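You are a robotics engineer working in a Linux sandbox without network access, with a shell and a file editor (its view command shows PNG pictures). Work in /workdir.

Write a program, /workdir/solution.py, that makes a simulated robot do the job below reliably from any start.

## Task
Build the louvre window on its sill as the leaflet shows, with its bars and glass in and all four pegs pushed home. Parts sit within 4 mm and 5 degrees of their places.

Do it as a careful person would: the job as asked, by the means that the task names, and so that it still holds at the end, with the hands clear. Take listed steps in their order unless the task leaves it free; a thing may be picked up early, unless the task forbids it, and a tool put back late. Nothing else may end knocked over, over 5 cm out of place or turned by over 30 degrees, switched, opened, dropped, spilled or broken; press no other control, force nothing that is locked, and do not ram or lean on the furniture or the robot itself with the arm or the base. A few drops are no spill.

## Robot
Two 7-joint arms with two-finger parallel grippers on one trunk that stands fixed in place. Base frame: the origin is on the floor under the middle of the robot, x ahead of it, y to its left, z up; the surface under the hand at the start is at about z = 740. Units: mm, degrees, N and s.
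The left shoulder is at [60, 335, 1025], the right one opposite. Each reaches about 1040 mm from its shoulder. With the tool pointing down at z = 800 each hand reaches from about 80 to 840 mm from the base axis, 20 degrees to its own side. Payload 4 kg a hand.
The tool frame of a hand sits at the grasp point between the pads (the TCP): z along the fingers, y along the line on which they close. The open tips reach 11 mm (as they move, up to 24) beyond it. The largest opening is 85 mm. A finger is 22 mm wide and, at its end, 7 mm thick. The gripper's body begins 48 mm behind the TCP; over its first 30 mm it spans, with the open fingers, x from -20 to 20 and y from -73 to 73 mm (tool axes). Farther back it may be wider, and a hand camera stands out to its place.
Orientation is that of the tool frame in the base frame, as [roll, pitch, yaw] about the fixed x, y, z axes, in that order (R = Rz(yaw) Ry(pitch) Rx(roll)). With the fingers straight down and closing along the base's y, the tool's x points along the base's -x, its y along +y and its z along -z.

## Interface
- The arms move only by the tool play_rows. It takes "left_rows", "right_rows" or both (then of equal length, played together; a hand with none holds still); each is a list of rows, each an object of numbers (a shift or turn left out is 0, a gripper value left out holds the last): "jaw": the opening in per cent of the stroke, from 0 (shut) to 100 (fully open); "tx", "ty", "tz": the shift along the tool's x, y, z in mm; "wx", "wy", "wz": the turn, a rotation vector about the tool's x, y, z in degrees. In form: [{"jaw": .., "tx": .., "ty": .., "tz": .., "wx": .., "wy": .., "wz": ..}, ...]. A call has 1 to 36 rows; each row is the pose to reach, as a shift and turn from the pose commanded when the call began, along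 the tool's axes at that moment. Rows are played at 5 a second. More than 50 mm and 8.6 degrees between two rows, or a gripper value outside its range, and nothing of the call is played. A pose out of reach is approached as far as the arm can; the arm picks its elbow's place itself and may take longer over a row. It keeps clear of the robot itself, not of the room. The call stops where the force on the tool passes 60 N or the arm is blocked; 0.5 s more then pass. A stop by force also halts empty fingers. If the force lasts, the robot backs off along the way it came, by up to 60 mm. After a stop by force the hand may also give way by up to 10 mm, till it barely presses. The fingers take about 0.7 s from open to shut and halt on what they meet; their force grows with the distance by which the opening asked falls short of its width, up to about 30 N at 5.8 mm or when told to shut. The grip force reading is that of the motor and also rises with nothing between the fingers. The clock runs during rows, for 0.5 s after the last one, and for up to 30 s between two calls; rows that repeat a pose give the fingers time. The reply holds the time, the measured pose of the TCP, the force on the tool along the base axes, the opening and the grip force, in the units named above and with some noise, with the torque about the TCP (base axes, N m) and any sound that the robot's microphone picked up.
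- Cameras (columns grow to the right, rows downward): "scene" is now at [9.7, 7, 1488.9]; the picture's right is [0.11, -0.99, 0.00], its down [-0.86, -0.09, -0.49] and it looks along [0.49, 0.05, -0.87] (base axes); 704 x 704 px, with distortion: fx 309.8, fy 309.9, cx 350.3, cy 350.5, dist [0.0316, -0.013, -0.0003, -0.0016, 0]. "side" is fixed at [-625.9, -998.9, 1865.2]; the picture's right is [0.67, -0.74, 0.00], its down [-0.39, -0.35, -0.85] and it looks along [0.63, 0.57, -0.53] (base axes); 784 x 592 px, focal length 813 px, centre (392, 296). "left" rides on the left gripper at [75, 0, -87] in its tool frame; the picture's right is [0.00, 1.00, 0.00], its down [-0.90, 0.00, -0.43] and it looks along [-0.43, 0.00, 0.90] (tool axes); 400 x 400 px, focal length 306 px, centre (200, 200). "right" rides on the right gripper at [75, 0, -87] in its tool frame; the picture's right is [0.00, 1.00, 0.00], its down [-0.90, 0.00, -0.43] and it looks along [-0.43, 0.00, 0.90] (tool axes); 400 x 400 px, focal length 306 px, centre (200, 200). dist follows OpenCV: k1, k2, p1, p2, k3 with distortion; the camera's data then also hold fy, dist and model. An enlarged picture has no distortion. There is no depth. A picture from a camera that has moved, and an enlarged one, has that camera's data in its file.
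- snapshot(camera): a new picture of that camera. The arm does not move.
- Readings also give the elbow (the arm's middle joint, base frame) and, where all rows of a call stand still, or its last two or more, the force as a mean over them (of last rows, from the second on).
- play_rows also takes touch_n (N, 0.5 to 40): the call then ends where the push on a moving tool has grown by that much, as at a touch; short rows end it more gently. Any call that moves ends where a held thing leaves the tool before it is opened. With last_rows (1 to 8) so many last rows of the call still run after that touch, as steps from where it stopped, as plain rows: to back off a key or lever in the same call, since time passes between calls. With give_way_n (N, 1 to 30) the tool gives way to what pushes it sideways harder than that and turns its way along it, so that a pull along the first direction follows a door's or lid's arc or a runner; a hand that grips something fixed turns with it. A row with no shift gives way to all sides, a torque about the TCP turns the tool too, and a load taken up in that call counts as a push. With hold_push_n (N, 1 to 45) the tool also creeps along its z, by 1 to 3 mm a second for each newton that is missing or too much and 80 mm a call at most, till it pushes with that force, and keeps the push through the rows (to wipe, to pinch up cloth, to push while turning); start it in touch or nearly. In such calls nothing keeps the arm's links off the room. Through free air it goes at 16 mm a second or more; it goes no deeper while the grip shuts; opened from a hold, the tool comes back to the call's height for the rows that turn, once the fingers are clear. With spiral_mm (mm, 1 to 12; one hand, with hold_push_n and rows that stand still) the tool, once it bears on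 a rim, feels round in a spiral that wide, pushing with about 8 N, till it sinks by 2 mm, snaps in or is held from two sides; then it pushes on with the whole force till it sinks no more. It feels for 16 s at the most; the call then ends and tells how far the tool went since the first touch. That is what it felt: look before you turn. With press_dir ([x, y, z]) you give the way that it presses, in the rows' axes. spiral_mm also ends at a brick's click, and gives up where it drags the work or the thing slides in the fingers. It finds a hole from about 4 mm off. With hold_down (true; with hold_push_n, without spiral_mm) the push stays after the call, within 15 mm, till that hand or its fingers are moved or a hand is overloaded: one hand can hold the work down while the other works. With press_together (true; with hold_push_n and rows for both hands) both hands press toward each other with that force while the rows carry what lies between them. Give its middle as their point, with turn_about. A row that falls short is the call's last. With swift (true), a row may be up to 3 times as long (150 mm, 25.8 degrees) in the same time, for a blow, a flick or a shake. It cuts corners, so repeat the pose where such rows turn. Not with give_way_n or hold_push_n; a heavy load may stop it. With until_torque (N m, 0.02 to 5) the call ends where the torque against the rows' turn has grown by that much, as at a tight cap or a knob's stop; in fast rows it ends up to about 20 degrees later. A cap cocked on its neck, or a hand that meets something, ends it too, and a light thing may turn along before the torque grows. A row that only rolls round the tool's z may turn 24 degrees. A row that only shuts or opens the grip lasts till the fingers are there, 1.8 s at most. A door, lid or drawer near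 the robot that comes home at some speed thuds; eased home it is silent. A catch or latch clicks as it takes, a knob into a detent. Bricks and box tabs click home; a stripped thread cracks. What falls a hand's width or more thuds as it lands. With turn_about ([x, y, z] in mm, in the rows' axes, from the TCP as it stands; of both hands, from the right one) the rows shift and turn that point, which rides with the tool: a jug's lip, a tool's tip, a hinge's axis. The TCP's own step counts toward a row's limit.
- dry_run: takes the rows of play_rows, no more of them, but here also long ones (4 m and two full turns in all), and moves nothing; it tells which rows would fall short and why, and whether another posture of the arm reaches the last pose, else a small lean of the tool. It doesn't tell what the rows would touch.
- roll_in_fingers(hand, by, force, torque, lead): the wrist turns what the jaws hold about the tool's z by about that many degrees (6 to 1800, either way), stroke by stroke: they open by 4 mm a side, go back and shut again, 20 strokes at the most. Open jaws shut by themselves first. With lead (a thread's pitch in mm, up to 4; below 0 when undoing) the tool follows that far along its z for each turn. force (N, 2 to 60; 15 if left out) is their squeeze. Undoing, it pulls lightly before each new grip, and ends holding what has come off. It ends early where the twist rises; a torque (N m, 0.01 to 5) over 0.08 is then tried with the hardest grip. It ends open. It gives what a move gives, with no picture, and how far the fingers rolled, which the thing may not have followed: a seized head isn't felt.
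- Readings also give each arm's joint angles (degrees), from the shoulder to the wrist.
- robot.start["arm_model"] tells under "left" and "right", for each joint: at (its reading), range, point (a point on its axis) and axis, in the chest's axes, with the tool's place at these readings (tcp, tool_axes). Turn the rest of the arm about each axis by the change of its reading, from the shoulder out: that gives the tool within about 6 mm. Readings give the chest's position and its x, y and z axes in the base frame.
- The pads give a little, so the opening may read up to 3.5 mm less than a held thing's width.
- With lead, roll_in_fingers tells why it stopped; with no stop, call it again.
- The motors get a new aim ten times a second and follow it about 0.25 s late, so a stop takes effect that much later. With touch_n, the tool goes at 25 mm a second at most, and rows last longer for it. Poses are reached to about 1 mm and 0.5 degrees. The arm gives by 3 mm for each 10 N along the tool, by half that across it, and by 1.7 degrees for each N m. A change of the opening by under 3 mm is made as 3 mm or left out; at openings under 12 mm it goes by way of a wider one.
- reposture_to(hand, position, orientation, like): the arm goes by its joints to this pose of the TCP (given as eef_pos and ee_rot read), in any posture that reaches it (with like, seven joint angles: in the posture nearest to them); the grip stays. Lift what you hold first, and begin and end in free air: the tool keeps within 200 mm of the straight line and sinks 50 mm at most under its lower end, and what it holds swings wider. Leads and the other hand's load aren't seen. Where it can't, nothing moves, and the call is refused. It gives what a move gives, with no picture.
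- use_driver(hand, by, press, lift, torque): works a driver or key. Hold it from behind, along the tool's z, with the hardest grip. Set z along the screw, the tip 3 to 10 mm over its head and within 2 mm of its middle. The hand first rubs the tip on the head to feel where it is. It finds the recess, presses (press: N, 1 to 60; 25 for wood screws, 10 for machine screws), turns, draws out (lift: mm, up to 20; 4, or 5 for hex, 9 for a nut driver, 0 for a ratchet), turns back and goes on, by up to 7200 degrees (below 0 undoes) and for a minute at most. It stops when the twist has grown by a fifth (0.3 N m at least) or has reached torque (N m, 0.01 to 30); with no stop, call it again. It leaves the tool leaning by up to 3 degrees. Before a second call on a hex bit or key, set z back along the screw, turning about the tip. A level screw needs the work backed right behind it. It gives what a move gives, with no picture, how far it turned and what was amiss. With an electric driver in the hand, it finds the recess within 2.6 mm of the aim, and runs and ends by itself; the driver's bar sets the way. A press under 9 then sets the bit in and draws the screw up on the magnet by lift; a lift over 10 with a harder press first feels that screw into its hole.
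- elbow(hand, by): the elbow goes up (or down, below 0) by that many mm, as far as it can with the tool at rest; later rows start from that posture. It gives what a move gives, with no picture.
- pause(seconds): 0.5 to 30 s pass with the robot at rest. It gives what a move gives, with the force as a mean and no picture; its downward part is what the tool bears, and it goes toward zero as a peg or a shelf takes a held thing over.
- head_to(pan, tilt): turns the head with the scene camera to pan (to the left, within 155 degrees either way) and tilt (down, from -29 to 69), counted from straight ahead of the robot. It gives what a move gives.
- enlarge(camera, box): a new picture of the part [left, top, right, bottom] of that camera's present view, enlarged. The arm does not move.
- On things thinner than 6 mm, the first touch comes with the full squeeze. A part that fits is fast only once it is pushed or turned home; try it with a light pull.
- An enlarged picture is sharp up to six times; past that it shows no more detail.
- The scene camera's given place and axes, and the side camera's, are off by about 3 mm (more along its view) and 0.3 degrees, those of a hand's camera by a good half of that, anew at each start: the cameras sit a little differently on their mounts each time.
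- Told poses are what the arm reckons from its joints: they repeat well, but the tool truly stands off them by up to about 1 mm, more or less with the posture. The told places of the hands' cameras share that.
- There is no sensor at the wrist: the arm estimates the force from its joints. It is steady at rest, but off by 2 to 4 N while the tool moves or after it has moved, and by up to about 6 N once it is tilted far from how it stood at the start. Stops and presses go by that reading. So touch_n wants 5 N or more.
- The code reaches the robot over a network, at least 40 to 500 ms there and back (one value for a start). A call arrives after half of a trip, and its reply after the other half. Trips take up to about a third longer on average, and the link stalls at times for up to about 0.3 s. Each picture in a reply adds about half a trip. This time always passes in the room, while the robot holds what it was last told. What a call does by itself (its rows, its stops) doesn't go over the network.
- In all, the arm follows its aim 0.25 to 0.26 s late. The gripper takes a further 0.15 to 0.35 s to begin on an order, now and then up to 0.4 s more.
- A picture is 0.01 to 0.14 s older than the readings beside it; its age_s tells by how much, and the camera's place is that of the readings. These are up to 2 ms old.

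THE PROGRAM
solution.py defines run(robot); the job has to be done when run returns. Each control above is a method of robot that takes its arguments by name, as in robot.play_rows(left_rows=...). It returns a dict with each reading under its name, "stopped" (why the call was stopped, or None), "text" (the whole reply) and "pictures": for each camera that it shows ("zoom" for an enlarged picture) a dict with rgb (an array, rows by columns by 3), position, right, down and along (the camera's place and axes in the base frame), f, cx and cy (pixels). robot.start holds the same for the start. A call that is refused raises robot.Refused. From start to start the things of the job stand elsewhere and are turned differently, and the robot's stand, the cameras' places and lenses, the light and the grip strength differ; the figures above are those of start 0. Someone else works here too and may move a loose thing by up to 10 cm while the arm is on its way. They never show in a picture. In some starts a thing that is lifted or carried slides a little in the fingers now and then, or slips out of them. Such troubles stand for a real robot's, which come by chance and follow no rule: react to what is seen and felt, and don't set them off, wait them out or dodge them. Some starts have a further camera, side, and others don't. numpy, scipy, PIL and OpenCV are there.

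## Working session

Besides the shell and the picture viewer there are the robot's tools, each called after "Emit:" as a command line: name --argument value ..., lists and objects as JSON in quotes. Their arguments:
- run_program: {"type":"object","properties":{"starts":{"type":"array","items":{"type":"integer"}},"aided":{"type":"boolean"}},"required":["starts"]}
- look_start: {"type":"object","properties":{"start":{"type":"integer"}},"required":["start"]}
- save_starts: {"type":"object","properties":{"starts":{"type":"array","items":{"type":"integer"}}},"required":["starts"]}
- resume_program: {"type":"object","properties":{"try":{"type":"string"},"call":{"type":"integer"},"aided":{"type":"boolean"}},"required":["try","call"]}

Start 0 reads:
time_s: 0.0
left_eef_pos: [520.2, 157.8, 1036.2]
left_ee_rot: [180.0, 0.0, -179.9]
left_force: [0.0, 0.0, 0.0]
left_wrist_torque: [0.0, 0.0, 0.0]
left_width: 85.1
left_grip_force: 0.1
left_joint angles: [-0.2, 29.9, -35.4, 74.0, 17.0, 81.3, 145.9]
left_elbow: [266.0, 337.1, 1392.1]
right_eef_pos: [392.5, -238.9, 1138.1]
right_ee_rot: [-179.9, 0.0, -180.0]
right_force: [0.0, 0.0, 0.0]
right_wrist_torque: [0.0, 0.0, 0.0]
right_width: 85.1
right_grip_force: 0.1
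right_joint angles: [-45.3, 23.8, -90.5, 83.7, 24.0, 96.0, 137.4]
right_elbow: [167.1, -455.1, 1412.0]
chest position: [-0.0, 0.2, 1024.8]
chest axes: [[1.0, 0.0004, 0.0], [-0.0004, 1.0, 0.0], [0.0, 0.0, 1.0]]
head pan, tilt: [6.1, 60.4]
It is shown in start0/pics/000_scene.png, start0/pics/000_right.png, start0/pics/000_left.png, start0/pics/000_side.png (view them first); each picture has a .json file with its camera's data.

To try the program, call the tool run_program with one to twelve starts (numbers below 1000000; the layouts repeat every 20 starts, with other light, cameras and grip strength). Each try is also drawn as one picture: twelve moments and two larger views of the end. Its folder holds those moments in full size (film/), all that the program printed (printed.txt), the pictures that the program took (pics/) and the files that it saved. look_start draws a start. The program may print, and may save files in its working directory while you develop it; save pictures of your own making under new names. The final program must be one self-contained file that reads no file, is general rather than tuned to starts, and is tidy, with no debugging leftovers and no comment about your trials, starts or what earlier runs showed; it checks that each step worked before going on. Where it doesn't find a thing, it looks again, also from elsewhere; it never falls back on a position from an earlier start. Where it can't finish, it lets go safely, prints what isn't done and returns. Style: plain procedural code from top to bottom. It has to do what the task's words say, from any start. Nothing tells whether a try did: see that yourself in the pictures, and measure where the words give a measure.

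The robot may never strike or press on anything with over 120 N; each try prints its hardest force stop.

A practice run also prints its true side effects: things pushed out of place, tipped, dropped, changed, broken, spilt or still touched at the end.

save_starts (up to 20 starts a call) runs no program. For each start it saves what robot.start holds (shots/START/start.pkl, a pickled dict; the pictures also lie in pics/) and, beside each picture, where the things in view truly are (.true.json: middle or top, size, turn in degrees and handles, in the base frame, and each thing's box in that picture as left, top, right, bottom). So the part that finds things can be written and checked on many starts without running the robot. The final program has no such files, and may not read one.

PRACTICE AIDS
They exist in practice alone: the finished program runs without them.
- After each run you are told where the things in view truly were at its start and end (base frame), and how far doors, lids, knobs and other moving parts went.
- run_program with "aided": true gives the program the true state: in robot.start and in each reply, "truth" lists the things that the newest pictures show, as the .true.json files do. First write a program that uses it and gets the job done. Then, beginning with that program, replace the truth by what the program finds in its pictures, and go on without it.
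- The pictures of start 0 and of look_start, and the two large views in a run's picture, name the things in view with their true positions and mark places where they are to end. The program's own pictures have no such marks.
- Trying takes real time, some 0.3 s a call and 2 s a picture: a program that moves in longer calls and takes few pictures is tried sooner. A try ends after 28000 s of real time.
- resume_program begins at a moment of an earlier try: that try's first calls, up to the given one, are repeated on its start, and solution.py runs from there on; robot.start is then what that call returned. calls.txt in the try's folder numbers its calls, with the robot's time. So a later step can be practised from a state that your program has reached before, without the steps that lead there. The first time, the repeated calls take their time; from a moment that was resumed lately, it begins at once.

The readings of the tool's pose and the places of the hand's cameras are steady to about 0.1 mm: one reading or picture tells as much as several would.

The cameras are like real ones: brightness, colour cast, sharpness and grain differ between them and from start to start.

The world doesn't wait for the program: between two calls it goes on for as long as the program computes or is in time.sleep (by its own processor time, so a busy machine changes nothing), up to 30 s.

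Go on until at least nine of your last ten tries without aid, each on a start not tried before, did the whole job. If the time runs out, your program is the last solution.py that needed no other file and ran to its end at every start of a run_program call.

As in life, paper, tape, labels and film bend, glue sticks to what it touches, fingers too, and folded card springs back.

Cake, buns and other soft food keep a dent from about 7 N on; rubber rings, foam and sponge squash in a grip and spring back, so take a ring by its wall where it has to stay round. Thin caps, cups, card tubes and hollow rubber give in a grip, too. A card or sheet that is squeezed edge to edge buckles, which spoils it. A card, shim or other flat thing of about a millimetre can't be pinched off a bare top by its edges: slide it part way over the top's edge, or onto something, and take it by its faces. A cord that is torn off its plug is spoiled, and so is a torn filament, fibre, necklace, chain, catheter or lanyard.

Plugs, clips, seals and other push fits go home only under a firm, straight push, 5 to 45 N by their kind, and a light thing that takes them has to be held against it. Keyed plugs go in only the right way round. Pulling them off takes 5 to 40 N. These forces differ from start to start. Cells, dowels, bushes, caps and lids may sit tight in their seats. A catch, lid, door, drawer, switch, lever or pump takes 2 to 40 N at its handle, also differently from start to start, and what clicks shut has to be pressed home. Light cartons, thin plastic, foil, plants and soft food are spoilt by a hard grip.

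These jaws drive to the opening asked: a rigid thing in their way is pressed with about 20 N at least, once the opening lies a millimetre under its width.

```bash
cd /workdir; ls -laR . | head -60; cat start0/pics/*.json | head -200; nproc; free -g; python3 -c "import cv2, scipy, numpy; print(cv2.__version__, scipy.__version__, numpy.__version__)"
```

```text
.:
total 16
drwxr-xr-x  4 agent agent 4096 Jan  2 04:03 .
drwxr-xr-x 22 root  root  4096 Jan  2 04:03 ..
drwxr-xr-x  2 agent agent 4096 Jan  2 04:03 pics
drwxr-xr-x  3 agent agent 4096 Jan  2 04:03 start0

./pics:
total 8
drwxr-xr-x 2 agent agent 4096 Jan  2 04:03 .
drwxr-xr-x 4 agent agent 4096 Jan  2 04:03 ..

./start0:
total 12
drwxr-xr-x 3 agent agent 4096 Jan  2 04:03 .
drwxr-xr-x 4 agent agent 4096 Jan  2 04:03 ..
drwxr-xr-x 2 agent agent 4096 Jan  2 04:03 pics

./start0/pics:
total 1496
drwxr-xr-x 2 agent agent   4096 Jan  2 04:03 .
drwxr-xr-x 3 agent agent   4096 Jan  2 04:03 ..
-rw-r--r-- 1 agent agent    193 Jan  1  1970 000_left.json
-rw-r--r-- 1 agent agent 224205 Jan  1  1970 000_left.png
-rw-r--r-- 1 agent agent    193 Jan  1  1970 000_right.json
-rw-r--r-- 1 agent agent 208222 Jan  1  1970 000_right.png
-rw-r--r-- 1 agent agent    270 Jan  1  1970 000_scene.json
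-rw-r--r-- 1 agent agent 555267 Jan  1  1970 000_scene.png
-rw-r--r-- 1 agent agent    197 Jan  1  1970 000_side.json
-rw-r--r-- 1 agent agent 512499 Jan  1  1970 000_side.png
{"position": [445.5, 157.2, 1123.2], "right": [-0.0006, 1.0, -0.0004], "down": [0.902, 0.0007, 0.4318], "along": [0.4318, -0.0001, -0.902], "f": 306.5, "cx": 200.0, "cy": 200.0, "age_s": 0.033}{"position": [317.7, -239.1, 1226.0], "right": [0.0006, 1.0, -0.0019], "down": [0.902, 0.0003, 0.4317], "along": [0.4317, -0.0019, -0.902], "f": 306.5, "cx": 200.0, "cy": 200.0, "age_s": 0.037}{"position": [9.7, 7.0, 1488.9], "right": [0.1063, -0.9943, 0.0], "down": [-0.8649, -0.0925, -0.4933], "along": [0.4905, 0.0524, -0.8698], "f": 309.8, "cx": 350.3, "cy": 350.5, "fy": 309.9, "dist": [0.0316, -0.013, -0.0003, -0.0016, 0], "model": "radial", "age_s": 0.03}{"position": [-625.9, -998.9, 1865.2], "right": [0.668, -0.7441, 0.0], "down": [-0.3941, -0.3538, -0.8483], "along": [0.6312, 0.5667, -0.5296], "f": 813.3, "cx": 392.0, "cy": 296.0, "age_s": 0.063}2
               total        used        free      shared  buff/cache   available
Mem:               3           0           3           0           0           3
Swap:              0           0           0
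4.12.0 1.16.1 2.3.5
```

View /workdir/start0/pics/000_scene.png

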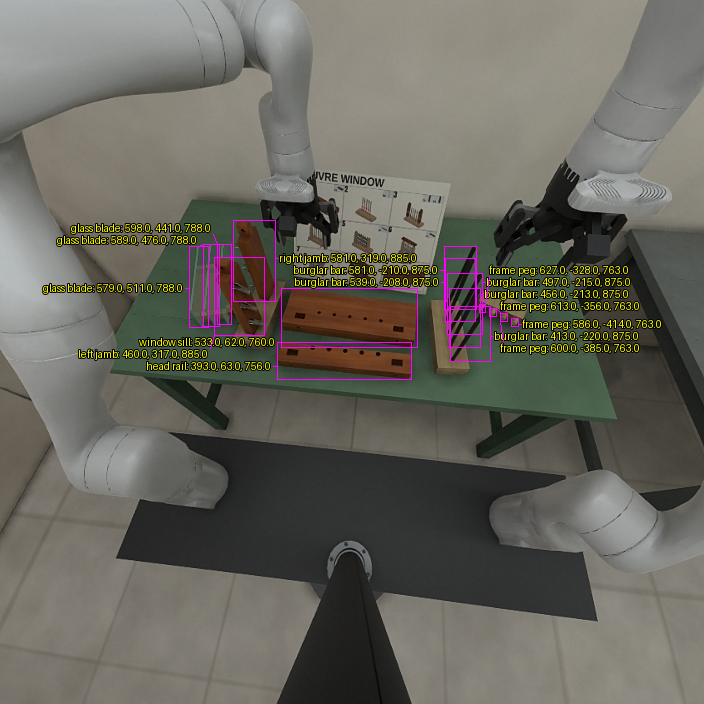

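View /workdir/start0/pics/000_right.png

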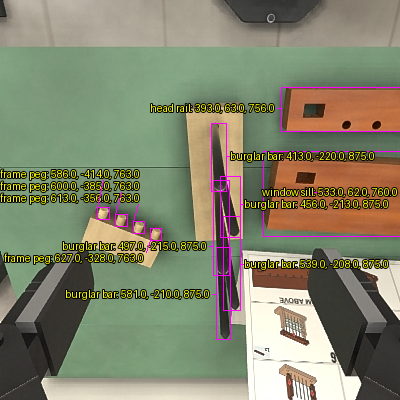

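View /workdir/start0/pics/000_left.png

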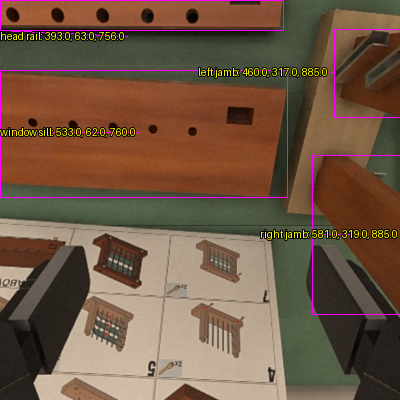

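View /workdir/start0/pics/000_side.png

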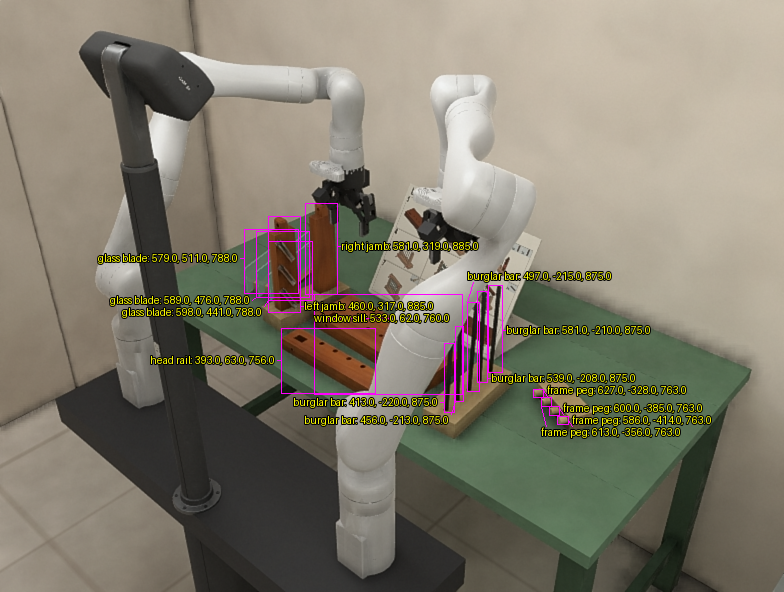

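Emit:
save_starts --starts '[0,1,2,3,4,5,6,7,8,9,10,11,12,13,14,15,16,17,18,19]'

```text
shots/0: start.pkl, pics/000_scene.true.json, pics/000_right.true.json, pics/000_left.true.json, pics/000_side.true.json
shots/1: start.pkl, pics/000_scene.true.json, pics/000_right.true.json, pics/000_left.true.json, pics/000_side.true.json
shots/2: start.pkl, pics/000_scene.true.json, pics/000_right.true.json, pics/000_left.true.json, pics/000_side.true.json
shots/3: start.pkl, pics/000_scene.true.json, pics/000_right.true.json, pics/000_left.true.json, pics/000_side.true.json
shots/4: start.pkl, pics/000_scene.true.json, pics/000_right.true.json, pics/000_left.true.json, pics/000_side.true.json
shots/5: start.pkl, pics/000_scene.true.json, pics/000_right.true.json, pics/000_left.true.json, pics/000_side.true.json
shots/6: start.pkl, pics/000_scene.true.json, pics/000_right.true.json, pics/000_left.true.json, pics/000_side.true.json
shots/7: start.pkl, pics/000_scene.true.json, pics/000_right.true.json, pics/000_left.true.json, pics/000_side.true.json
shots/8: start.pkl, pics/000_scene.true.json, pics/000_right.true.json, pics/000_left.true.json, pics/000_side.true.json
shots/9: start.pkl, pics/000_scene.true.json, pics/000_right.true.json, pics/000_left.true.json, pics/000_side.true.json
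shots/10: start.pkl, pics/000_scene.true.json, pics/000_right.true.json, pics/000_left.true.json, pics/000_side.true.json
shots/11: start.pkl, pics/000_scene.true.json, pics/000_right.true.json, pics/000_left.true.json, pics/000_side.true.json
shots/12: start.pkl, pics/000_scene.true.json, pics/000_right.true.json, pics/000_left.true.json, pics/000_side.true.json
shots/13: start.pkl, pics/000_scene.true.json, pics/000_right.true.json, pics/000_left.true.json, pics/000_side.true.json
shots/14: start.pkl, pics/000_scene.true.json, pics/000_right.true.json, pics/000_left.true.json, pics/000_side.true.json
shots/15: start.pkl, pics/000_scene.true.json, pics/000_right.true.json, pics/000_left.true.json, pics/000_side.true.json
shots/16: start.pkl, pics/000_scene.true.json, pics/000_right.true.json, pics/000_left.true.json, pics/000_side.true.json
shots/17: start.pkl, pics/000_scene.true.json, pics/000_right.true.json, pics/000_left.true.json, pics/000_side.true.json
shots/18: start.pkl, pics/000_scene.true.json, pics/000_right.true.json, pics/000_left.true.json, pics/000_side.true.json
shots/19: start.pkl, pics/000_scene.true.json, pics/000_right.true.json, pics/000_left.true.json, pics/000_side.true.json
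```

```bash
cd /workdir; ls shots/0/pics; cat shots/0/pics/000_scene.true.json; echo; python3 -c "
import pickle
s=pickle.load(open('shots/0/start.pkl','rb'))
for k,v in s.items():
    if k=='pictures':
        for c,p in v.items(): print(c,{a:(b if a!='rgb' else b.shape) for a,b in p.items()})
    else: print(k,repr(v))
"
```

```text
000_left.json
000_left.png
000_left.true.json
000_right.json
000_right.png
000_right.true.json
000_scene.json
000_scene.png
000_scene.true.json
000_side.json
000_side.png
000_side.true.json
{"time_s": 0.0, "things": [{"name": "window sill", "centre": [533.0, 62.0, 760.0], "size": [370.0, 124.0, 40.0], "yaw": -93.0, "tilt": 0, "foot_top_z": [740.0, 780.0], "box": [281, 288, 417, 347]}, {"name": "left jamb", "centre": [460.0, 317.0, 885.0], "size": [41.0, 60.0, 268.0], "yaw": -95.0, "tilt": 0, "foot_top_z": [751.0, 1019.0], "box": [214, 257, 264, 335]}, {"name": "right jamb", "centre": [581.0, 319.0, 885.0], "size": [41.0, 60.0, 268.0], "yaw": -95.0, "tilt": 0, "foot_top_z": [751.0, 1019.0], "box": [233, 220, 275, 301]}, {"name": "burglar bar", "centre": [413.0, -220.0, 875.0], "size": [10.0, 10.0, 254.0], "yaw": -87.0, "tilt": 1, "foot_top_z": [748.0, 1002.0], "box": [450, 306, 490, 361]}, {"name": "burglar bar", "centre": [456.0, -213.0, 875.0], "size": [10.0, 10.0, 254.0], "yaw": -87.0, "tilt": 1, "foot_top_z": [748.0, 1002.0], "box": [449, 288, 480, 347]}, {"name": "burglar bar", "centre": [497.0, -215.0, 875.0], "size": [10.0, 10.0, 254.0], "yaw": -87.0, "tilt": 1, "foot_top_z": [748.0, 1002.0], "box": [447, 273, 482, 334]}, {"name": "burglar bar", "centre": [539.0, -208.0, 875.0], "size": [10.0, 10.0, 254.0], "yaw": -87.0, "tilt": 1, "foot_top_z": [748.0, 1002.0], "box": [445, 258, 475, 321]}, {"name": "burglar bar", "centre": [581.0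, -210.0, 875.0], "size": [10.0, 10.0, 254.0], "yaw": -87.0, "tilt": 1, "foot_top_z": [748.0, 1002.0], "box": [444, 246, 476, 309]}, {"name": "glass blade", "centre": [579.0, 511.0, 788.0], "size": [246.0, 5.0, 76.0], "yaw": 15.0, "tilt": 0, "foot_top_z": [750.0, 826.0], "box": [189, 246, 208, 327]}, {"name": "glass blade", "centre": [589.0, 476.0, 788.0], "size": [246.0, 5.0, 76.0], "yaw": 15.0, "tilt": 0, "foot_top_z": [750.0, 826.0], "box": [203, 244, 219, 326]}, {"name": "glass blade", "centre": [598.0, 441.0, 788.0], "size": [246.0, 5.0, 76.0], "yaw": 15.0, "tilt": 0, "foot_top_z": [750.0, 826.0], "box": [217, 244, 231, 324]}, {"name": "head rail", "centre": [393.0, 63.0, 756.0], "size": [350.0, 58.0, 32.0], "yaw": -90.0, "tilt": 0, "foot_top_z": [740.0, 772.0], "box": [277, 342, 411, 379]}, {"name": "frame peg", "centre": [627.0, -328.0, 763.0], "size": [15.0, 15.0, 66.0], "yaw": -115.0, "tilt": 90, "foot_top_z": [755.0, 772.0], "box": [479, 304, 485, 312]}, {"name": "frame peg", "centre": [613.0, -356.0, 763.0], "size": [15.0, 15.0, 66.0], "yaw": -115.0, "tilt": 90, "foot_top_z": [755.0, 772.0], "box": [489, 308, 496, 316]}, {"name": "frame peg", "centre": [600.0, -385.0, 763.0], "size": [15.0, 15.0, 66.0], "yaw": -115.0, "tilt": 90, "foot_top_z": [755.0, 772.0], "box": [500, 313, 507, 321]}, {"name": "frame peg", "centre": [586.0, -414.0, 763.0], "size": [15.0, 15.0, 66.0], "yaw": -115.0, "tilt": 90, "foot_top_z": [755.0, 772.0], "box": [511, 318, 518, 326]}]}
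stopped None
text 'time_s: 0.0\nleft_eef_pos: [520.2, 157.8, 1036.2]\nleft_ee_rot: [180.0, 0.0, -179.9]\nleft_force: [0.0, 0.0, 0.0]\nleft_wrist_torque: [0.0, 0.0, 0.0]\nleft_width: 85.1\nleft_grip_force: 0.1\nleft_joint angles: [-0.2, 29.9, -35.4, 74.0, 17.0, 81.3, 145.9]\nleft_elbow: [266.0, 337.1, 1392.1]\nright_eef_pos: [392.5, -238.9, 1138.1]\nright_ee_rot: [-179.9, 0.0, -180.0]\nright_force: [0.0, 0.0, 0.0]\nright_wrist_torque: [0.0, 0.0, 0.0]\nright_width: 85.1\nright_grip_force: 0.1\nright_joint angles: [-45.3, 23.8, -90.5, 83.7, 24.0, 96.0, 137.4]\nright_elbow: [167.1, -455.1, 1412.0]\nchest position: [-0.0, 0.2, 1024.8]\nchest axes: [[1.0, 0.0004, 0.0], [-0.0004, 1.0, 0.0], [0.0, 0.0, 1.0]]\nhead pan, tilt: [6.1, 60.4]'
time_s 0.0
left_eef_pos [520.2, 157.8, 1036.2]
left_ee_rot [180.0, 0.0, -179.9]
left_force [0.0, 0.0, 0.0]
left_wrist_torque [0.0, 0.0, 0.0]
left_width 85.1
left_grip_force 0.1
left_joint angles [-0.2, 29.9, -35.4, 74.0, 17.0, 81.3, 145.9]
left_elbow [266.0, 337.1, 1392.1]
right_eef_pos [392.5, -238.9, 1138.1]
right_ee_rot [-179.9, 0.0, -180.0]
right_force [0.0, 0.0, 0.0]
right_wrist_torque [0.0, 0.0, 0.0]
right_width 85.1
right_grip_force 0.1
right_joint angles [-45.3, 23.8, -90.5, 83.7, 24.0, 96.0, 137.4]
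right_elbow [167.1, -455.1, 1412.0]
chest position [-0.0, 0.2, 1024.8]
chest axes [[1.0, 0.0004, 0.0], [-0.0004, 1.0, 0.0], [0.0, 0.0, 1.0]]
head pan, tilt [6.1, 60.4]
scene {'position': array([   9.7,    7. , 1488.9]), 'right': array([ 0.1063, -0.9943,  0.    ]), 'down': array([-0.8649, -0.0925, -0.4933]), 'along': array([ 0.4905,  0.0524, -0.8698]), 'f': 309.8, 'cx': 350.3, 'cy': 350.5, 'fy': 309.9, 'dist': array([ 0.0316, -0.013 , -0.0003, -0.0016,  0.    ]), 'model': 'radial', 'age_s': 0.03, 'rgb': (704, 704, 3)}
right {'position': array([ 317.7, -239.1, 1226. ]), 'right': array([ 6.0e-04,  1.0e+00, -1.9e-03]), 'down': array([9.020e-01, 3.000e-04, 4.317e-01]), 'along': array([ 0.4317, -0.0019, -0.902 ]), 'f': 306.5, 'cx': 200.0, 'cy': 200.0, 'age_s': 0.037, 'rgb': (400, 400, 3)}
left {'position': array([ 445.5,  157.2, 1123.2]), 'right': array([-6.e-04,  1.e+00, -4.e-04]), 'down': array([9.020e-01, 7.000e-04, 4.318e-01]), 'along': array([ 4.318e-01, -1.000e-04, -9.020e-01]), 'f': 306.5, 'cx': 200.0, 'cy': 200.0, 'age_s': 0.033, 'rgb': (400, 400, 3)}
side {'position': array([-625.9, -998.9, 1865.2]), 'right': array([ 0.668 , -0.7441,  0.    ]), 'down': array([-0.3941, -0.3538, -0.8483]), 'along': array([ 0.6312,  0.5667, -0.5296]), 'f': 813.3, 'cx': 392.0, 'cy': 296.0, 'age_s': 0.063, 'rgb': (592, 784, 3)}
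arm_model {'left': {'at': [-0.18, 29.86, -35.4, 74.04, 16.97, 81.27, 145.86], 'range': [[-175.0, 175.0], [-126.0, 126.0], [-175.0, 175.0], [2.0, 145.0], [-175.0, 175.0], [-117.0, 117.0], [-175.0, 175.0]], 'point': [[60.0, 330.0, -128.4], [60.0, 335.4, 0.0], [164.7, 342.1, 182.4], [266.3, 337.2, 366.7], [433.7, 216.5, 336.9], [520.2, 157.6, 320.8], [520.1, 157.5, 153.4]], 'axis': [[0.0, 0.0, -1.0], [-0.0031, 1.0, 0.0], [0.4979, 0.0016, 0.8672], [0.4998, 0.8167, -0.2884], [0.8183, -0.5543, -0.1518], [0.5609, 0.8279, 0.0002], [0.0, 0.0002, -1.0]], 'slides': [False, False, False, False, False, False, False], 'tcp': [520.2, 157.5, 11.3], 'tool_axes': [[-1.0, -0.0005, 0.0], [-0.0005, 1.0, 0.0002], [0.0, 0.0002, -1.0]]}, 'right': {'at': [-45.32, 23.78, -90.51, 83.73, 23.95, 95.98, 137.36], 'range': [[-175.0, 175.0], [-126.0, 126.0], [-175.0, 175.0], [2.0, 145.0], [-175.0, 175.0], [-117.0, 117.0], [-175.0, 175.0]], 'point': [[60.0, -330.0, -128.4], [56.2, -333.8, 0.0], [111.3, -398.6, 192.5], [166.8, -454.8, 387.6], [315.2, -310.3, 411.7], [392.7, -238.9, 422.7], [392.5, -238.9, 255.3]], 'axis': [[0.0, 0.0, 1.0], [0.711, 0.7032, 0.0], [-0.2835, 0.2867, -0.9151], [-0.6497, 0.6444, 0.4032], [-0.732, -0.6734, -0.1035], [-0.6769, 0.736, -0.0007], [0.0001, 0.0011, 1.0]], 'slides': [False, False, False, False, False, False, False], 'tcp': [392.5, -239.1, 113.2], 'tool_axes': [[-1.0, 0.0007, 0.0001], [0.0007, 1.0, -0.001], [-0.0001, -0.0011, -1.0]]}}
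```

```bash
cd /workdir; python3 -c "
from PIL import Image
import numpy as np
ims=[Image.open(f'shots/{i}/pics/000_scene.png').convert('RGB').crop((60,100,660,480)) for i in range(20)]
for k in range(2):
    W=Image.new('RGB',(1800,380*4))
    for j,im in enumerate(ims[k*10:k*10+10]): W.paste(im,((j%3)*600,(j//3)*380))
    W.save(f'/tmp/m{k}.png')
"
```

```text
(no output)
```

View /tmp/m0.png

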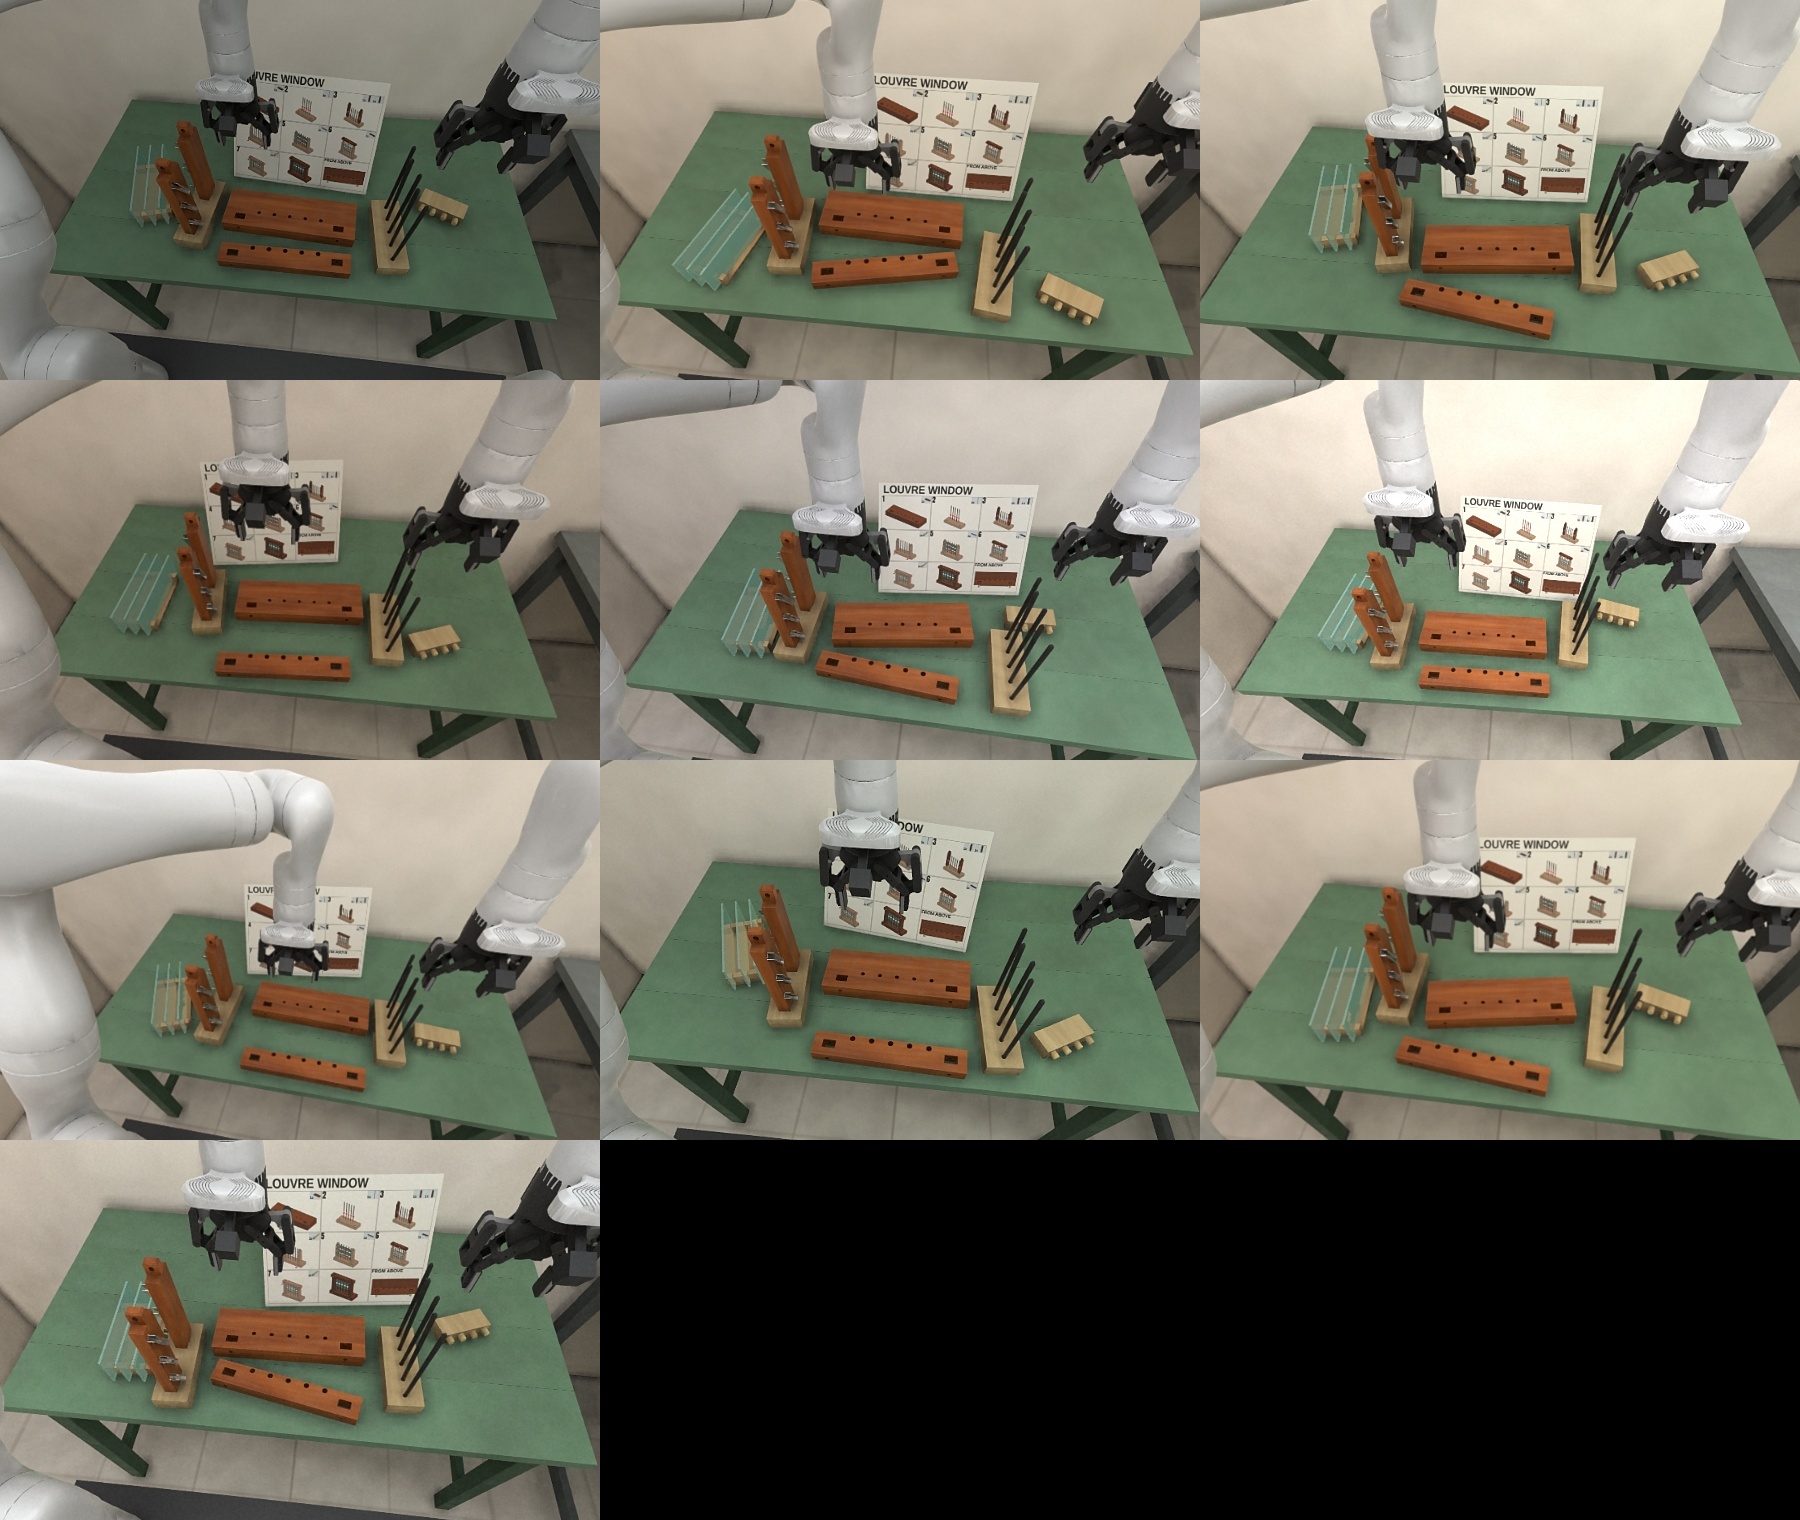

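View /tmp/m1.png

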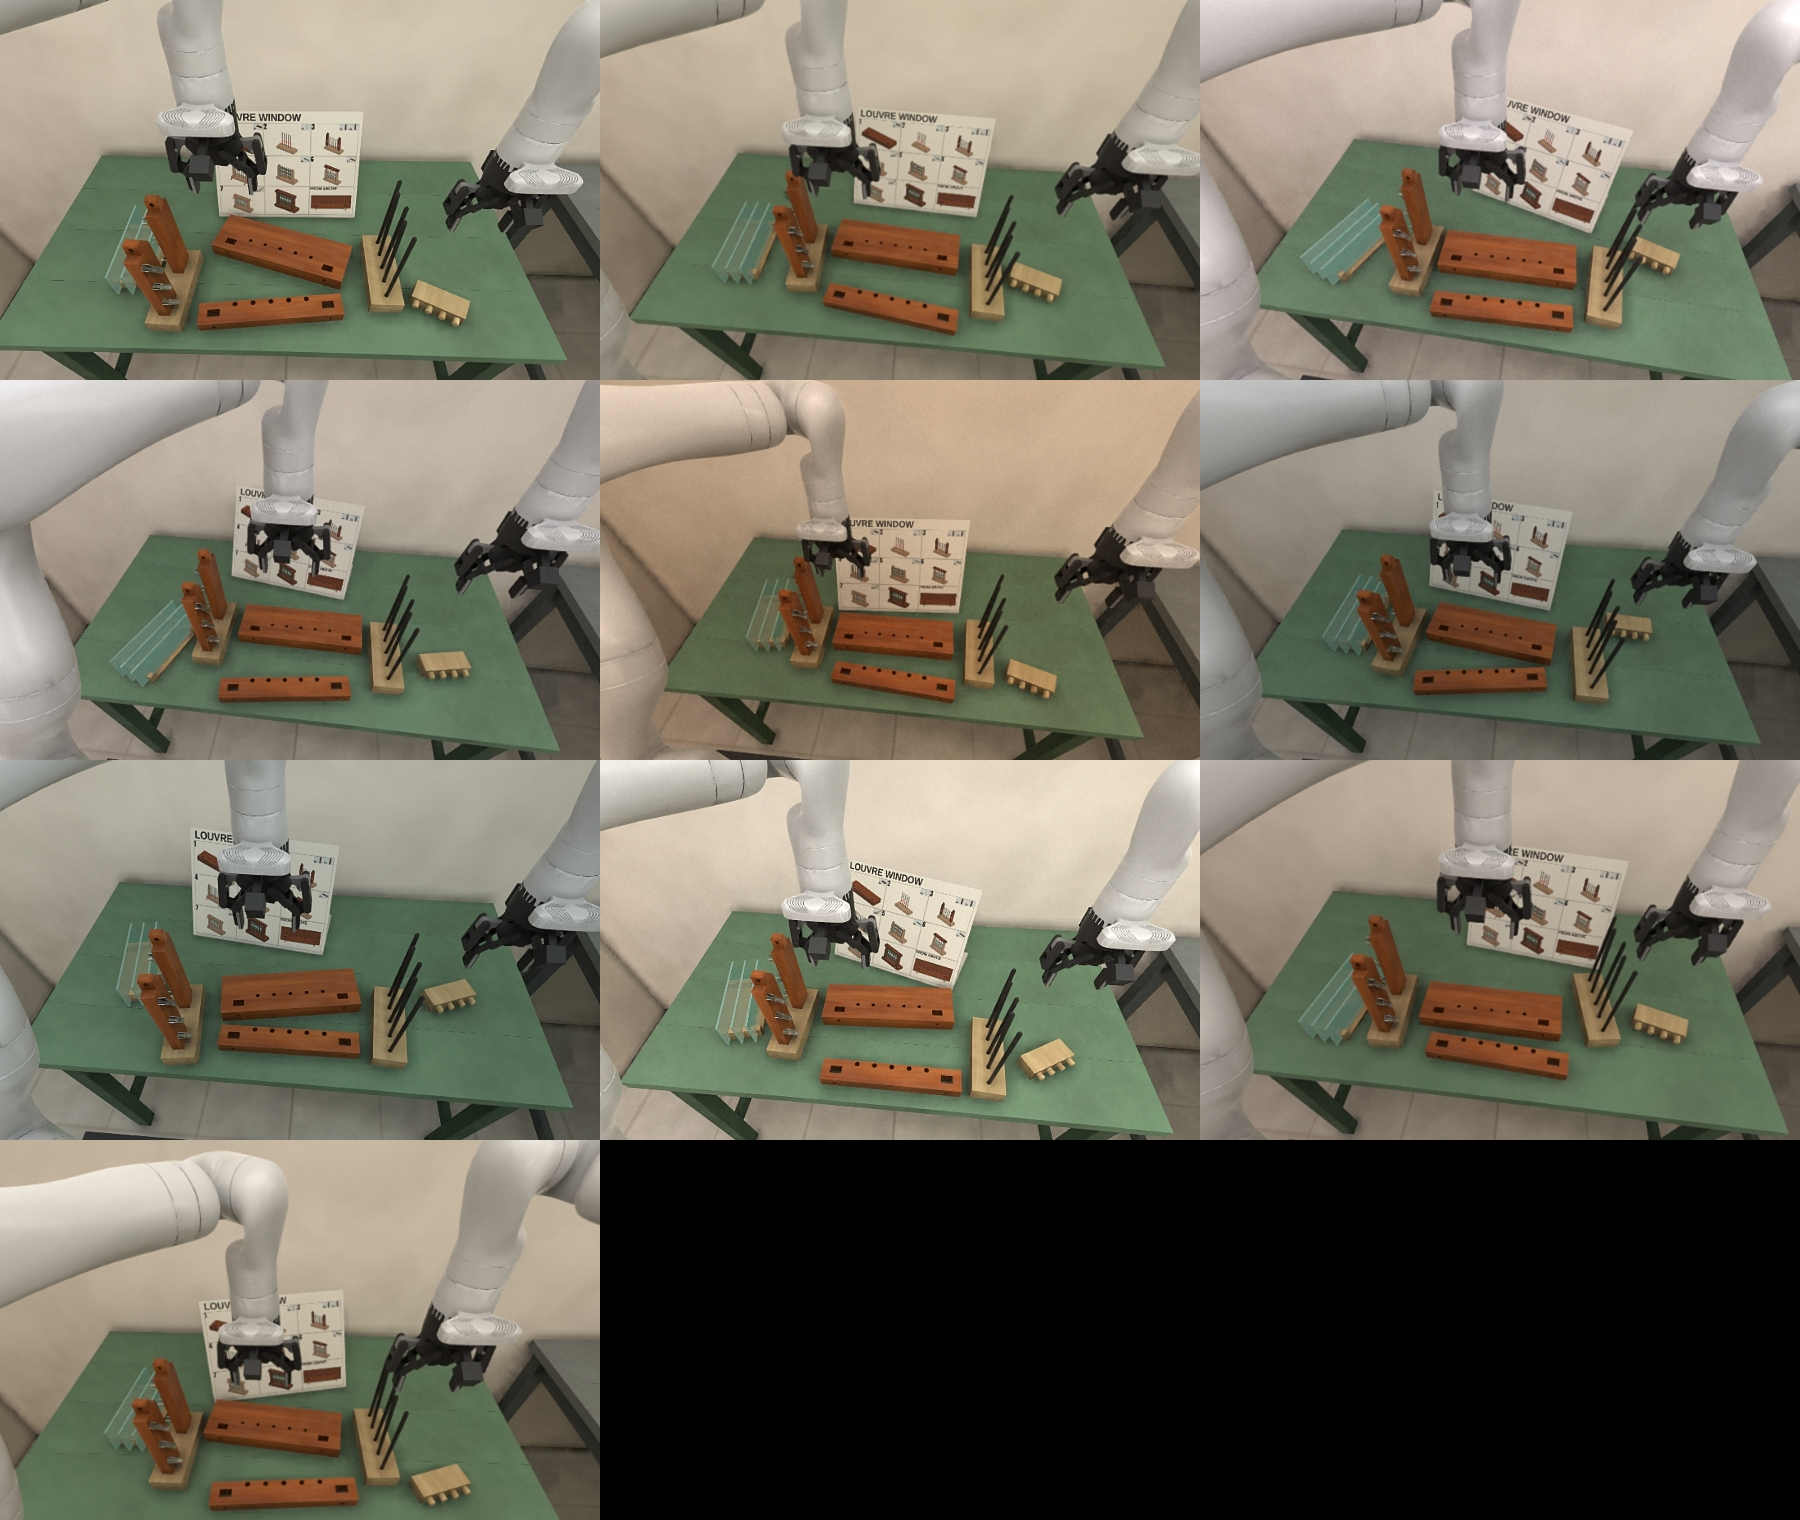

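```bash
cd /workdir; python3 -c "
import json,pickle,glob
for i in range(20):
    th=[]
    for f in glob.glob(f'shots/{i}/pics/*.true.json'):
        for t in json.load(open(f))['things']:
            k=(t['name'],t['centre'],t['yaw'],t['size'],t['tilt'])
            if k not in th: th.append(k)
    s=pickle.load(open(f'shots/{i}/start.pkl','rb'))
    print('==',i,s['left_eef_pos'],s['right_eef_pos'],s['chest position'],s['head pan, tilt'], s['pictures']['scene']['position'])
    names=[]
    for k in th:
        if k[0] not in names: names.append(k[0])
    for n in sorted(names):
        l=[k for k in th if k[0]==n]
        print('  ',n,[int(v) for v in l[0][3]],' '.join('(%d,%d,%d|%d)'%(*k[1],k[2]) for k in (l if len(l)<3 else [l[0],l[-1]])),len(l))
"
```

```text
== 0 [520.2, 157.8, 1036.2] [392.5, -238.9, 1138.1] [-0.0, 0.2, 1024.8] [6.1, 60.4] [   9.7    7.  1488.9]
   burglar bar [10, 10, 254] (413,-220,875|-87) (581,-210,875|-87) 5
   frame peg [15, 15, 66] (627,-328,763|-115) (586,-414,763|-115) 4
   glass blade [246, 5, 76] (579,511,788|15) (598,441,788|15) 3
   head rail [350, 58, 32] (393,63,756|-90) 1
   left jamb [41, 60, 268] (460,317,885|-95) 1
   right jamb [41, 60, 268] (581,319,885|-95) 1
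   window sill [370, 124, 40] (533,62,760|-93) 1
== 1 [447.4, 106.9, 1044.1] [446.0, -311.0, 1105.6] [-0.0, 0.1, 1024.6] [5.3, 56.6] [  14.1    6.5 1493.4]
   burglar bar [10, 10, 254] (372,-192,875|-99) (537,-217,875|-99) 5
   frame peg [15, 15, 66] (421,-322,763|-117) (378,-407,763|-117) 4
   glass blade [246, 5, 76] (488,497,788|-14) (470,428,788|-14) 3
   head rail [350, 58, 32] (443,63,756|-79) 1
   left jamb [41, 60, 268] (464,300,885|-87) 1
   right jamb [41, 60, 268] (583,319,885|-87) 1
   window sill [370, 124, 40] (602,60,760|-92) 1
== 2 [436.6, 144.1, 1087.8] [408.3, -211.6, 1107.9] [0.2, -0.1, 1024.7] [5.3, 54.1] [  16.7    6.7 1496.5]
   burglar bar [10, 10, 254] (484,-208,875|-92) (651,-214,875|-92) 5
   frame peg [15, 15, 66] (501,-340,763|-66) (541,-427,763|-66) 4
   glass blade [246, 5, 76] (625,514,788|13) (641,443,788|13) 3
   head rail [350, 58, 32] (384,75,756|-99) 1
   left jamb [41, 60, 268] (520,292,885|-79) 1
   right jamb [41, 60, 268] (636,327,885|-79) 1
   window sill [370, 124, 40] (553,41,760|-85) 1
== 3 [450.4, 91.3, 1123.4] [411.2, -206.3, 1123.8] [-0.1, -0.2, 1024.9] [5.4, 56.9] [  13.8    6.6 1493.1]
   burglar bar [10, 10, 254] (436,-212,875|-90) (604,-212,875|-90) 5
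   frame peg [15, 15, 66] (464,-300,763|-70) (498,-390,763|-70) 4
   glass blade [246, 5, 76] (559,524,788|-1) (557,452,788|-1) 3
   head rail [350, 58, 32] (372,63,756|-87) 1
   left jamb [41, 60, 268] (511,289,885|-81) 1
   right jamb [41, 60, 268] (627,320,885|-81) 1
   window sill [370, 124, 40] (591,38,760|-87) 1
== 4 [435.9, 145.7, 1072.5] [474.1, -266.4, 1084.4] [0.1, -0.0, 1024.9] [7.8, 54.4] [  16.1    9.9 1496.2]
   burglar bar [10, 10, 254] (378,-223,875|-90) (546,-222,875|-90) 5
   frame peg [15, 15, 66] (624,-243,763|-88) (627,-339,763|-88) 4
   glass blade [246, 5, 76] (535,483,788|3) (539,411,788|3) 3
   head rail [350, 58, 32] (405,76,756|-95) 1
   left jamb [41, 60, 268] (469,319,885|-91) 1
   right jamb [41, 60, 268] (589,330,885|-91) 1
   window sill [370, 124, 40] (567,55,760|-82) 1
== 5 [433.8, 152.5, 1124.7] [400.2, -227.1, 1129.9] [-0.2, -0.1, 1024.7] [4.3, 54.5] [  16.5    5.4 1496. ]
   burglar bar [10, 10, 254] (465,-203,875|-97) (632,-222,875|-97) 5
   frame peg [15, 15, 66] (644,-307,763|-106) (618,-399,763|-106) 4
   glass blade [246, 5, 76] (566,496,788|-5) (560,424,788|-5) 3
   head rail [350, 58, 32] (373,46,756|-90) 1
   left jamb [41, 60, 268] (446,320,885|-88) 1
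   right jamb [41, 60, 268] (566,337,885|-88) 1
   window sill [370, 124, 40] (527,60,760|-91) 1
== 6 [453.0, 79.9, 1047.2] [403.1, -220.9, 1118.6] [-0.2, 0.1, 1024.9] [10.1, 52.9] [  17.1   13.1 1498.2]
   burglar bar [10, 10, 254] (455,-211,875|-89) (622,-207,875|-89) 5
   frame peg [15, 15, 66] (540,-300,763|-95) (531,-396,763|-95) 4
   glass blade [246, 5, 76] (518,525,788|22) (544,458,788|22) 3
   head rail [350, 58, 32] (371,36,756|-91) 1
   left jamb [41, 60, 268] (459,322,885|-93) 1
   right jamb [41, 60, 268] (580,328,885|-93) 1
   window sill [370, 124, 40] (592,39,760|-92) 1
== 7 [453.0, 81.2, 1115.2] [452.8, -300.1, 1076.9] [-0.1, 0.0, 1024.8] [6.3, 57.5] [  13.     7.6 1492.3]
   burglar bar [10, 10, 254] (375,-209,875|-86) (543,-197,875|-86) 5
   frame peg [15, 15, 66] (421,-314,763|-61) (468,-397,763|-61) 4
   glass blade [246, 5, 76] (624,503,788|21) (649,436,788|21) 3
   head rail [350, 58, 32] (366,47,756|-92) 1
   left jamb [41, 60, 268] (468,301,885|-84) 1
   right jamb [41, 60, 268] (586,327,885|-84) 1
   window sill [370, 124, 40] (584,49,760|-91) 1
== 8 [445.6, 114.7, 1088.1] [462.1, -286.3, 1095.5] [-0.1, 0.1, 1024.8] [7.3, 54.5] [  16.     9.3 1496.1]
   burglar bar [10, 10, 254] (446,-201,875|-96) (613,-220,875|-96) 5
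   frame peg [15, 15, 66] (628,-304,763|-110) (595,-394,763|-110) 4
   glass blade [246, 5, 76] (530,483,788|8) (540,412,788|8) 3
   head rail [350, 58, 32] (388,100,756|-97) 1
   left jamb [41, 60, 268] (534,307,885|-90) 1
   right jamb [41, 60, 268] (654,320,885|-90) 1
   window sill [370, 124, 40] (574,56,760|-80) 1
== 9 [444.5, 117.2, 1090.7] [391.5, -241.2, 1137.2] [-0.0, 0.0, 1024.9] [5.8, 61.0] [   9.1    6.5 1488.2]
   burglar bar [10, 10, 254] (413,-215,875|-87) (580,-205,875|-87) 5
   frame peg [15, 15, 66] (614,-327,763|-68) (650,-416,763|-68) 4
   glass blade [246, 5, 76] (518,473,788|4) (523,401,788|4) 3
   head rail [350, 58, 32] (409,57,756|-102) 1
   left jamb [41, 60, 268] (393,304,885|-87) 1
   right jamb [41, 60, 268] (512,324,885|-87) 1
   window sill [370, 124, 40] (564,63,760|-89) 1
== 10 [442.0, 125.7, 1123.9] [436.2, -324.0, 1049.4] [-0.1, 0.0, 1024.7] [1.6, 51.9] [  19.2    2.  1499.4]
   burglar bar [10, 10, 254] (443,-225,875|-90) (611,-225,875|-90) 5
   frame peg [15, 15, 66] (453,-308,763|-118) (408,-393,763|-118) 4
   glass blade [246, 5, 76] (569,458,788|1) (570,386,788|1) 3
   head rail [350, 58, 32] (403,60,756|-84) 1
   left jamb [41, 60, 268] (401,302,885|-92) 1
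   right jamb [41, 60, 268] (522,311,885|-92) 1
   window sill [370, 124, 40] (595,43,760|-108) 1
== 11 [438.0, 140.3, 1115.2] [446.3, -309.7, 1093.4] [-0.2, -0.2, 1024.7] [5.0, 52.3] [  18.5    6.6 1498.9]
   burglar bar [10, 10, 254] (415,-208,875|-94) (582,-219,875|-94) 5
   frame peg [15, 15, 66] (518,-297,763|-112) (481,-386,763|-112) 4
   glass blade [246, 5, 76] (554,516,788|1) (555,444,788|1) 3
   head rail [350, 58, 32] (391,46,756|-98) 1
   left jamb [41, 60, 268] (476,288,885|-86) 1
   right jamb [41, 60, 268] (595,309,885|-86) 1
   window sill [370, 124, 40] (598,46,760|-95) 1
== 12 [449.4, 98.2, 1090.2] [480.8, -253.5, 1040.8] [-0.1, -0.0, 1024.7] [9.1, 53.1] [  17.    11.7 1497.8]
   burglar bar [10, 10, 254] (414,-208,875|-96) (581,-224,875|-96) 5
   frame peg [15, 15, 66] (629,-301,763|-113) (592,-389,763|-113) 4
   glass blade [246, 5, 76] (528,522,788|-21) (503,455,788|-21) 3
   head rail [350, 58, 32] (381,44,756|-88) 1
   left jamb [41, 60, 268] (442,290,885|-93) 1
   right jamb [41, 60, 268] (562,298,885|-93) 1
   window sill [370, 124, 40] (541,48,760|-90) 1
== 13 [456.0, 61.6, 1122.7] [451.2, -303.4, 1113.4] [0.0, -0.1, 1024.8] [6.7, 52.6] [  18.1    8.8 1498.5]
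   burglar bar [10, 10, 254] (436,-212,875|-90) (604,-212,875|-90) 5
   frame peg [15, 15, 66] (494,-329,763|-79) (513,-423,763|-79) 4
   glass blade [246, 5, 76] (489,482,788|-20) (465,414,788|-20) 3
   head rail [350, 58, 32] (383,66,756|-82) 1
   left jamb [41, 60, 268] (491,295,885|-90) 1
   right jamb [41, 60, 268] (611,307,885|-90) 1
   window sill [370, 124, 40] (594,41,760|-91) 1
== 14 [512.9, 179.4, 1045.4] [434.7, -326.6, 1095.1] [0.1, -0.0, 1024.9] [6.1, 53.2] [  17.5    7.8 1497.8]
   burglar bar [10, 10, 254] (430,-205,875|-94) (597,-218,875|-94) 5
   frame peg [15, 15, 66] (448,-302,763|-110) (415,-392,763|-110) 4
   glass blade [246, 5, 76] (571,490,788|7) (579,418,788|7) 3
   head rail [350, 58, 32] (389,41,756|-94) 1
   left jamb [41, 60, 268] (462,301,885|-89) 1
   right jamb [41, 60, 268] (582,315,885|-89) 1
   window sill [370, 124, 40] (549,54,760|-90) 1
== 15 [451.0, 89.2, 1083.3] [461.3, -288.2, 1050.8] [-0.1, -0.0, 1024.9] [6.1, 53.2] [  17.5    7.8 1497.7]
   burglar bar [10, 10, 254] (396,-219,875|-91) (564,-220,875|-91) 5
   frame peg [15, 15, 66] (620,-301,763|-95) (611,-397,763|-95) 4
   glass blade [246, 5, 76] (571,499,788|-3) (567,427,788|-3) 3
   head rail [350, 58, 32] (396,74,756|-82) 1
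   left jamb [41, 60, 268] (445,321,885|-96) 1
   right jamb [41, 60, 268] (566,321,885|-96) 1
   window sill [370, 124, 40] (559,60,760|-98) 1
== 16 [452.6, 81.1, 1105.7] [438.2, -321.6, 1059.2] [0.0, -0.2, 1024.8] [4.9, 56.0] [  14.8    6.1 1494.1]
   burglar bar [10, 10, 254] (397,-207,875|-94) (564,-219,875|-94) 5
   frame peg [15, 15, 66] (566,-342,763|-68) (602,-431,763|-68) 4
   glass blade [246, 5, 76] (607,508,788|12) (622,438,788|12) 3
   head rail [350, 58, 32] (414,41,756|-89) 1
   left jamb [41, 60, 268] (384,300,885|-82) 1
   right jamb [41, 60, 268] (501,330,885|-82) 1
   window sill [370, 124, 40] (561,52,760|-80) 1
== 17 [437.9, 139.4, 1092.9] [457.2, -293.4, 1061.8] [-0.0, 0.1, 1024.9] [5.6, 52.5] [  18.3    7.3 1498.6]
   burglar bar [10, 10, 254] (374,-202,875|-94) (541,-213,875|-94) 5
   frame peg [15, 15, 66] (434,-321,763|-60) (482,-405,763|-60) 4
   glass blade [246, 5, 76] (555,516,788|13) (571,445,788|13) 3
   head rail [350, 58, 32] (378,39,756|-90) 1
   left jamb [41, 60, 268] (460,319,885|-92) 1
   right jamb [41, 60, 268] (580,329,885|-92) 1
   window sill [370, 124, 40] (602,67,760|-87) 1
== 18 [454.2, 70.2, 1122.2] [478.8, -256.2, 1073.1] [0.0, -0.0, 1024.9] [6.8, 54.0] [  16.6    8.7 1496.6]
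   burglar bar [10, 10, 254] (504,-224,875|-81) (669,-198,875|-81) 5
   frame peg [15, 15, 66] (564,-327,763|-108) (534,-419,763|-108) 4
   glass blade [246, 5, 76] (528,497,788|-10) (515,426,788|-10) 3
   head rail [350, 58, 32] (412,39,756|-93) 1
   left jamb [41, 60, 268] (457,321,885|-88) 1
   right jamb [41, 60, 268] (577,338,885|-88) 1
   window sill [370, 124, 40] (545,67,760|-91) 1
== 19 [455.1, 67.7, 1074.1] [406.7, -213.8, 1118.3] [-0.2, 0.0, 1024.8] [1.7, 46.9] [  23.7    2.4 1506.1]
   burglar bar [10, 10, 254] (443,-218,875|-88) (611,-211,875|-88) 5
   frame peg [15, 15, 66] (393,-314,763|-72) (423,-406,763|-72) 4
   glass blade [246, 5, 76] (621,472,788|-5) (615,401,788|-5) 3
   head rail [350, 58, 32] (380,26,756|-86) 1
   left jamb [41, 60, 268] (440,304,885|-91) 1
   right jamb [41, 60, 268] (560,315,885|-91) 1
   window sill [370, 124, 40] (577,61,760|-97) 1
```

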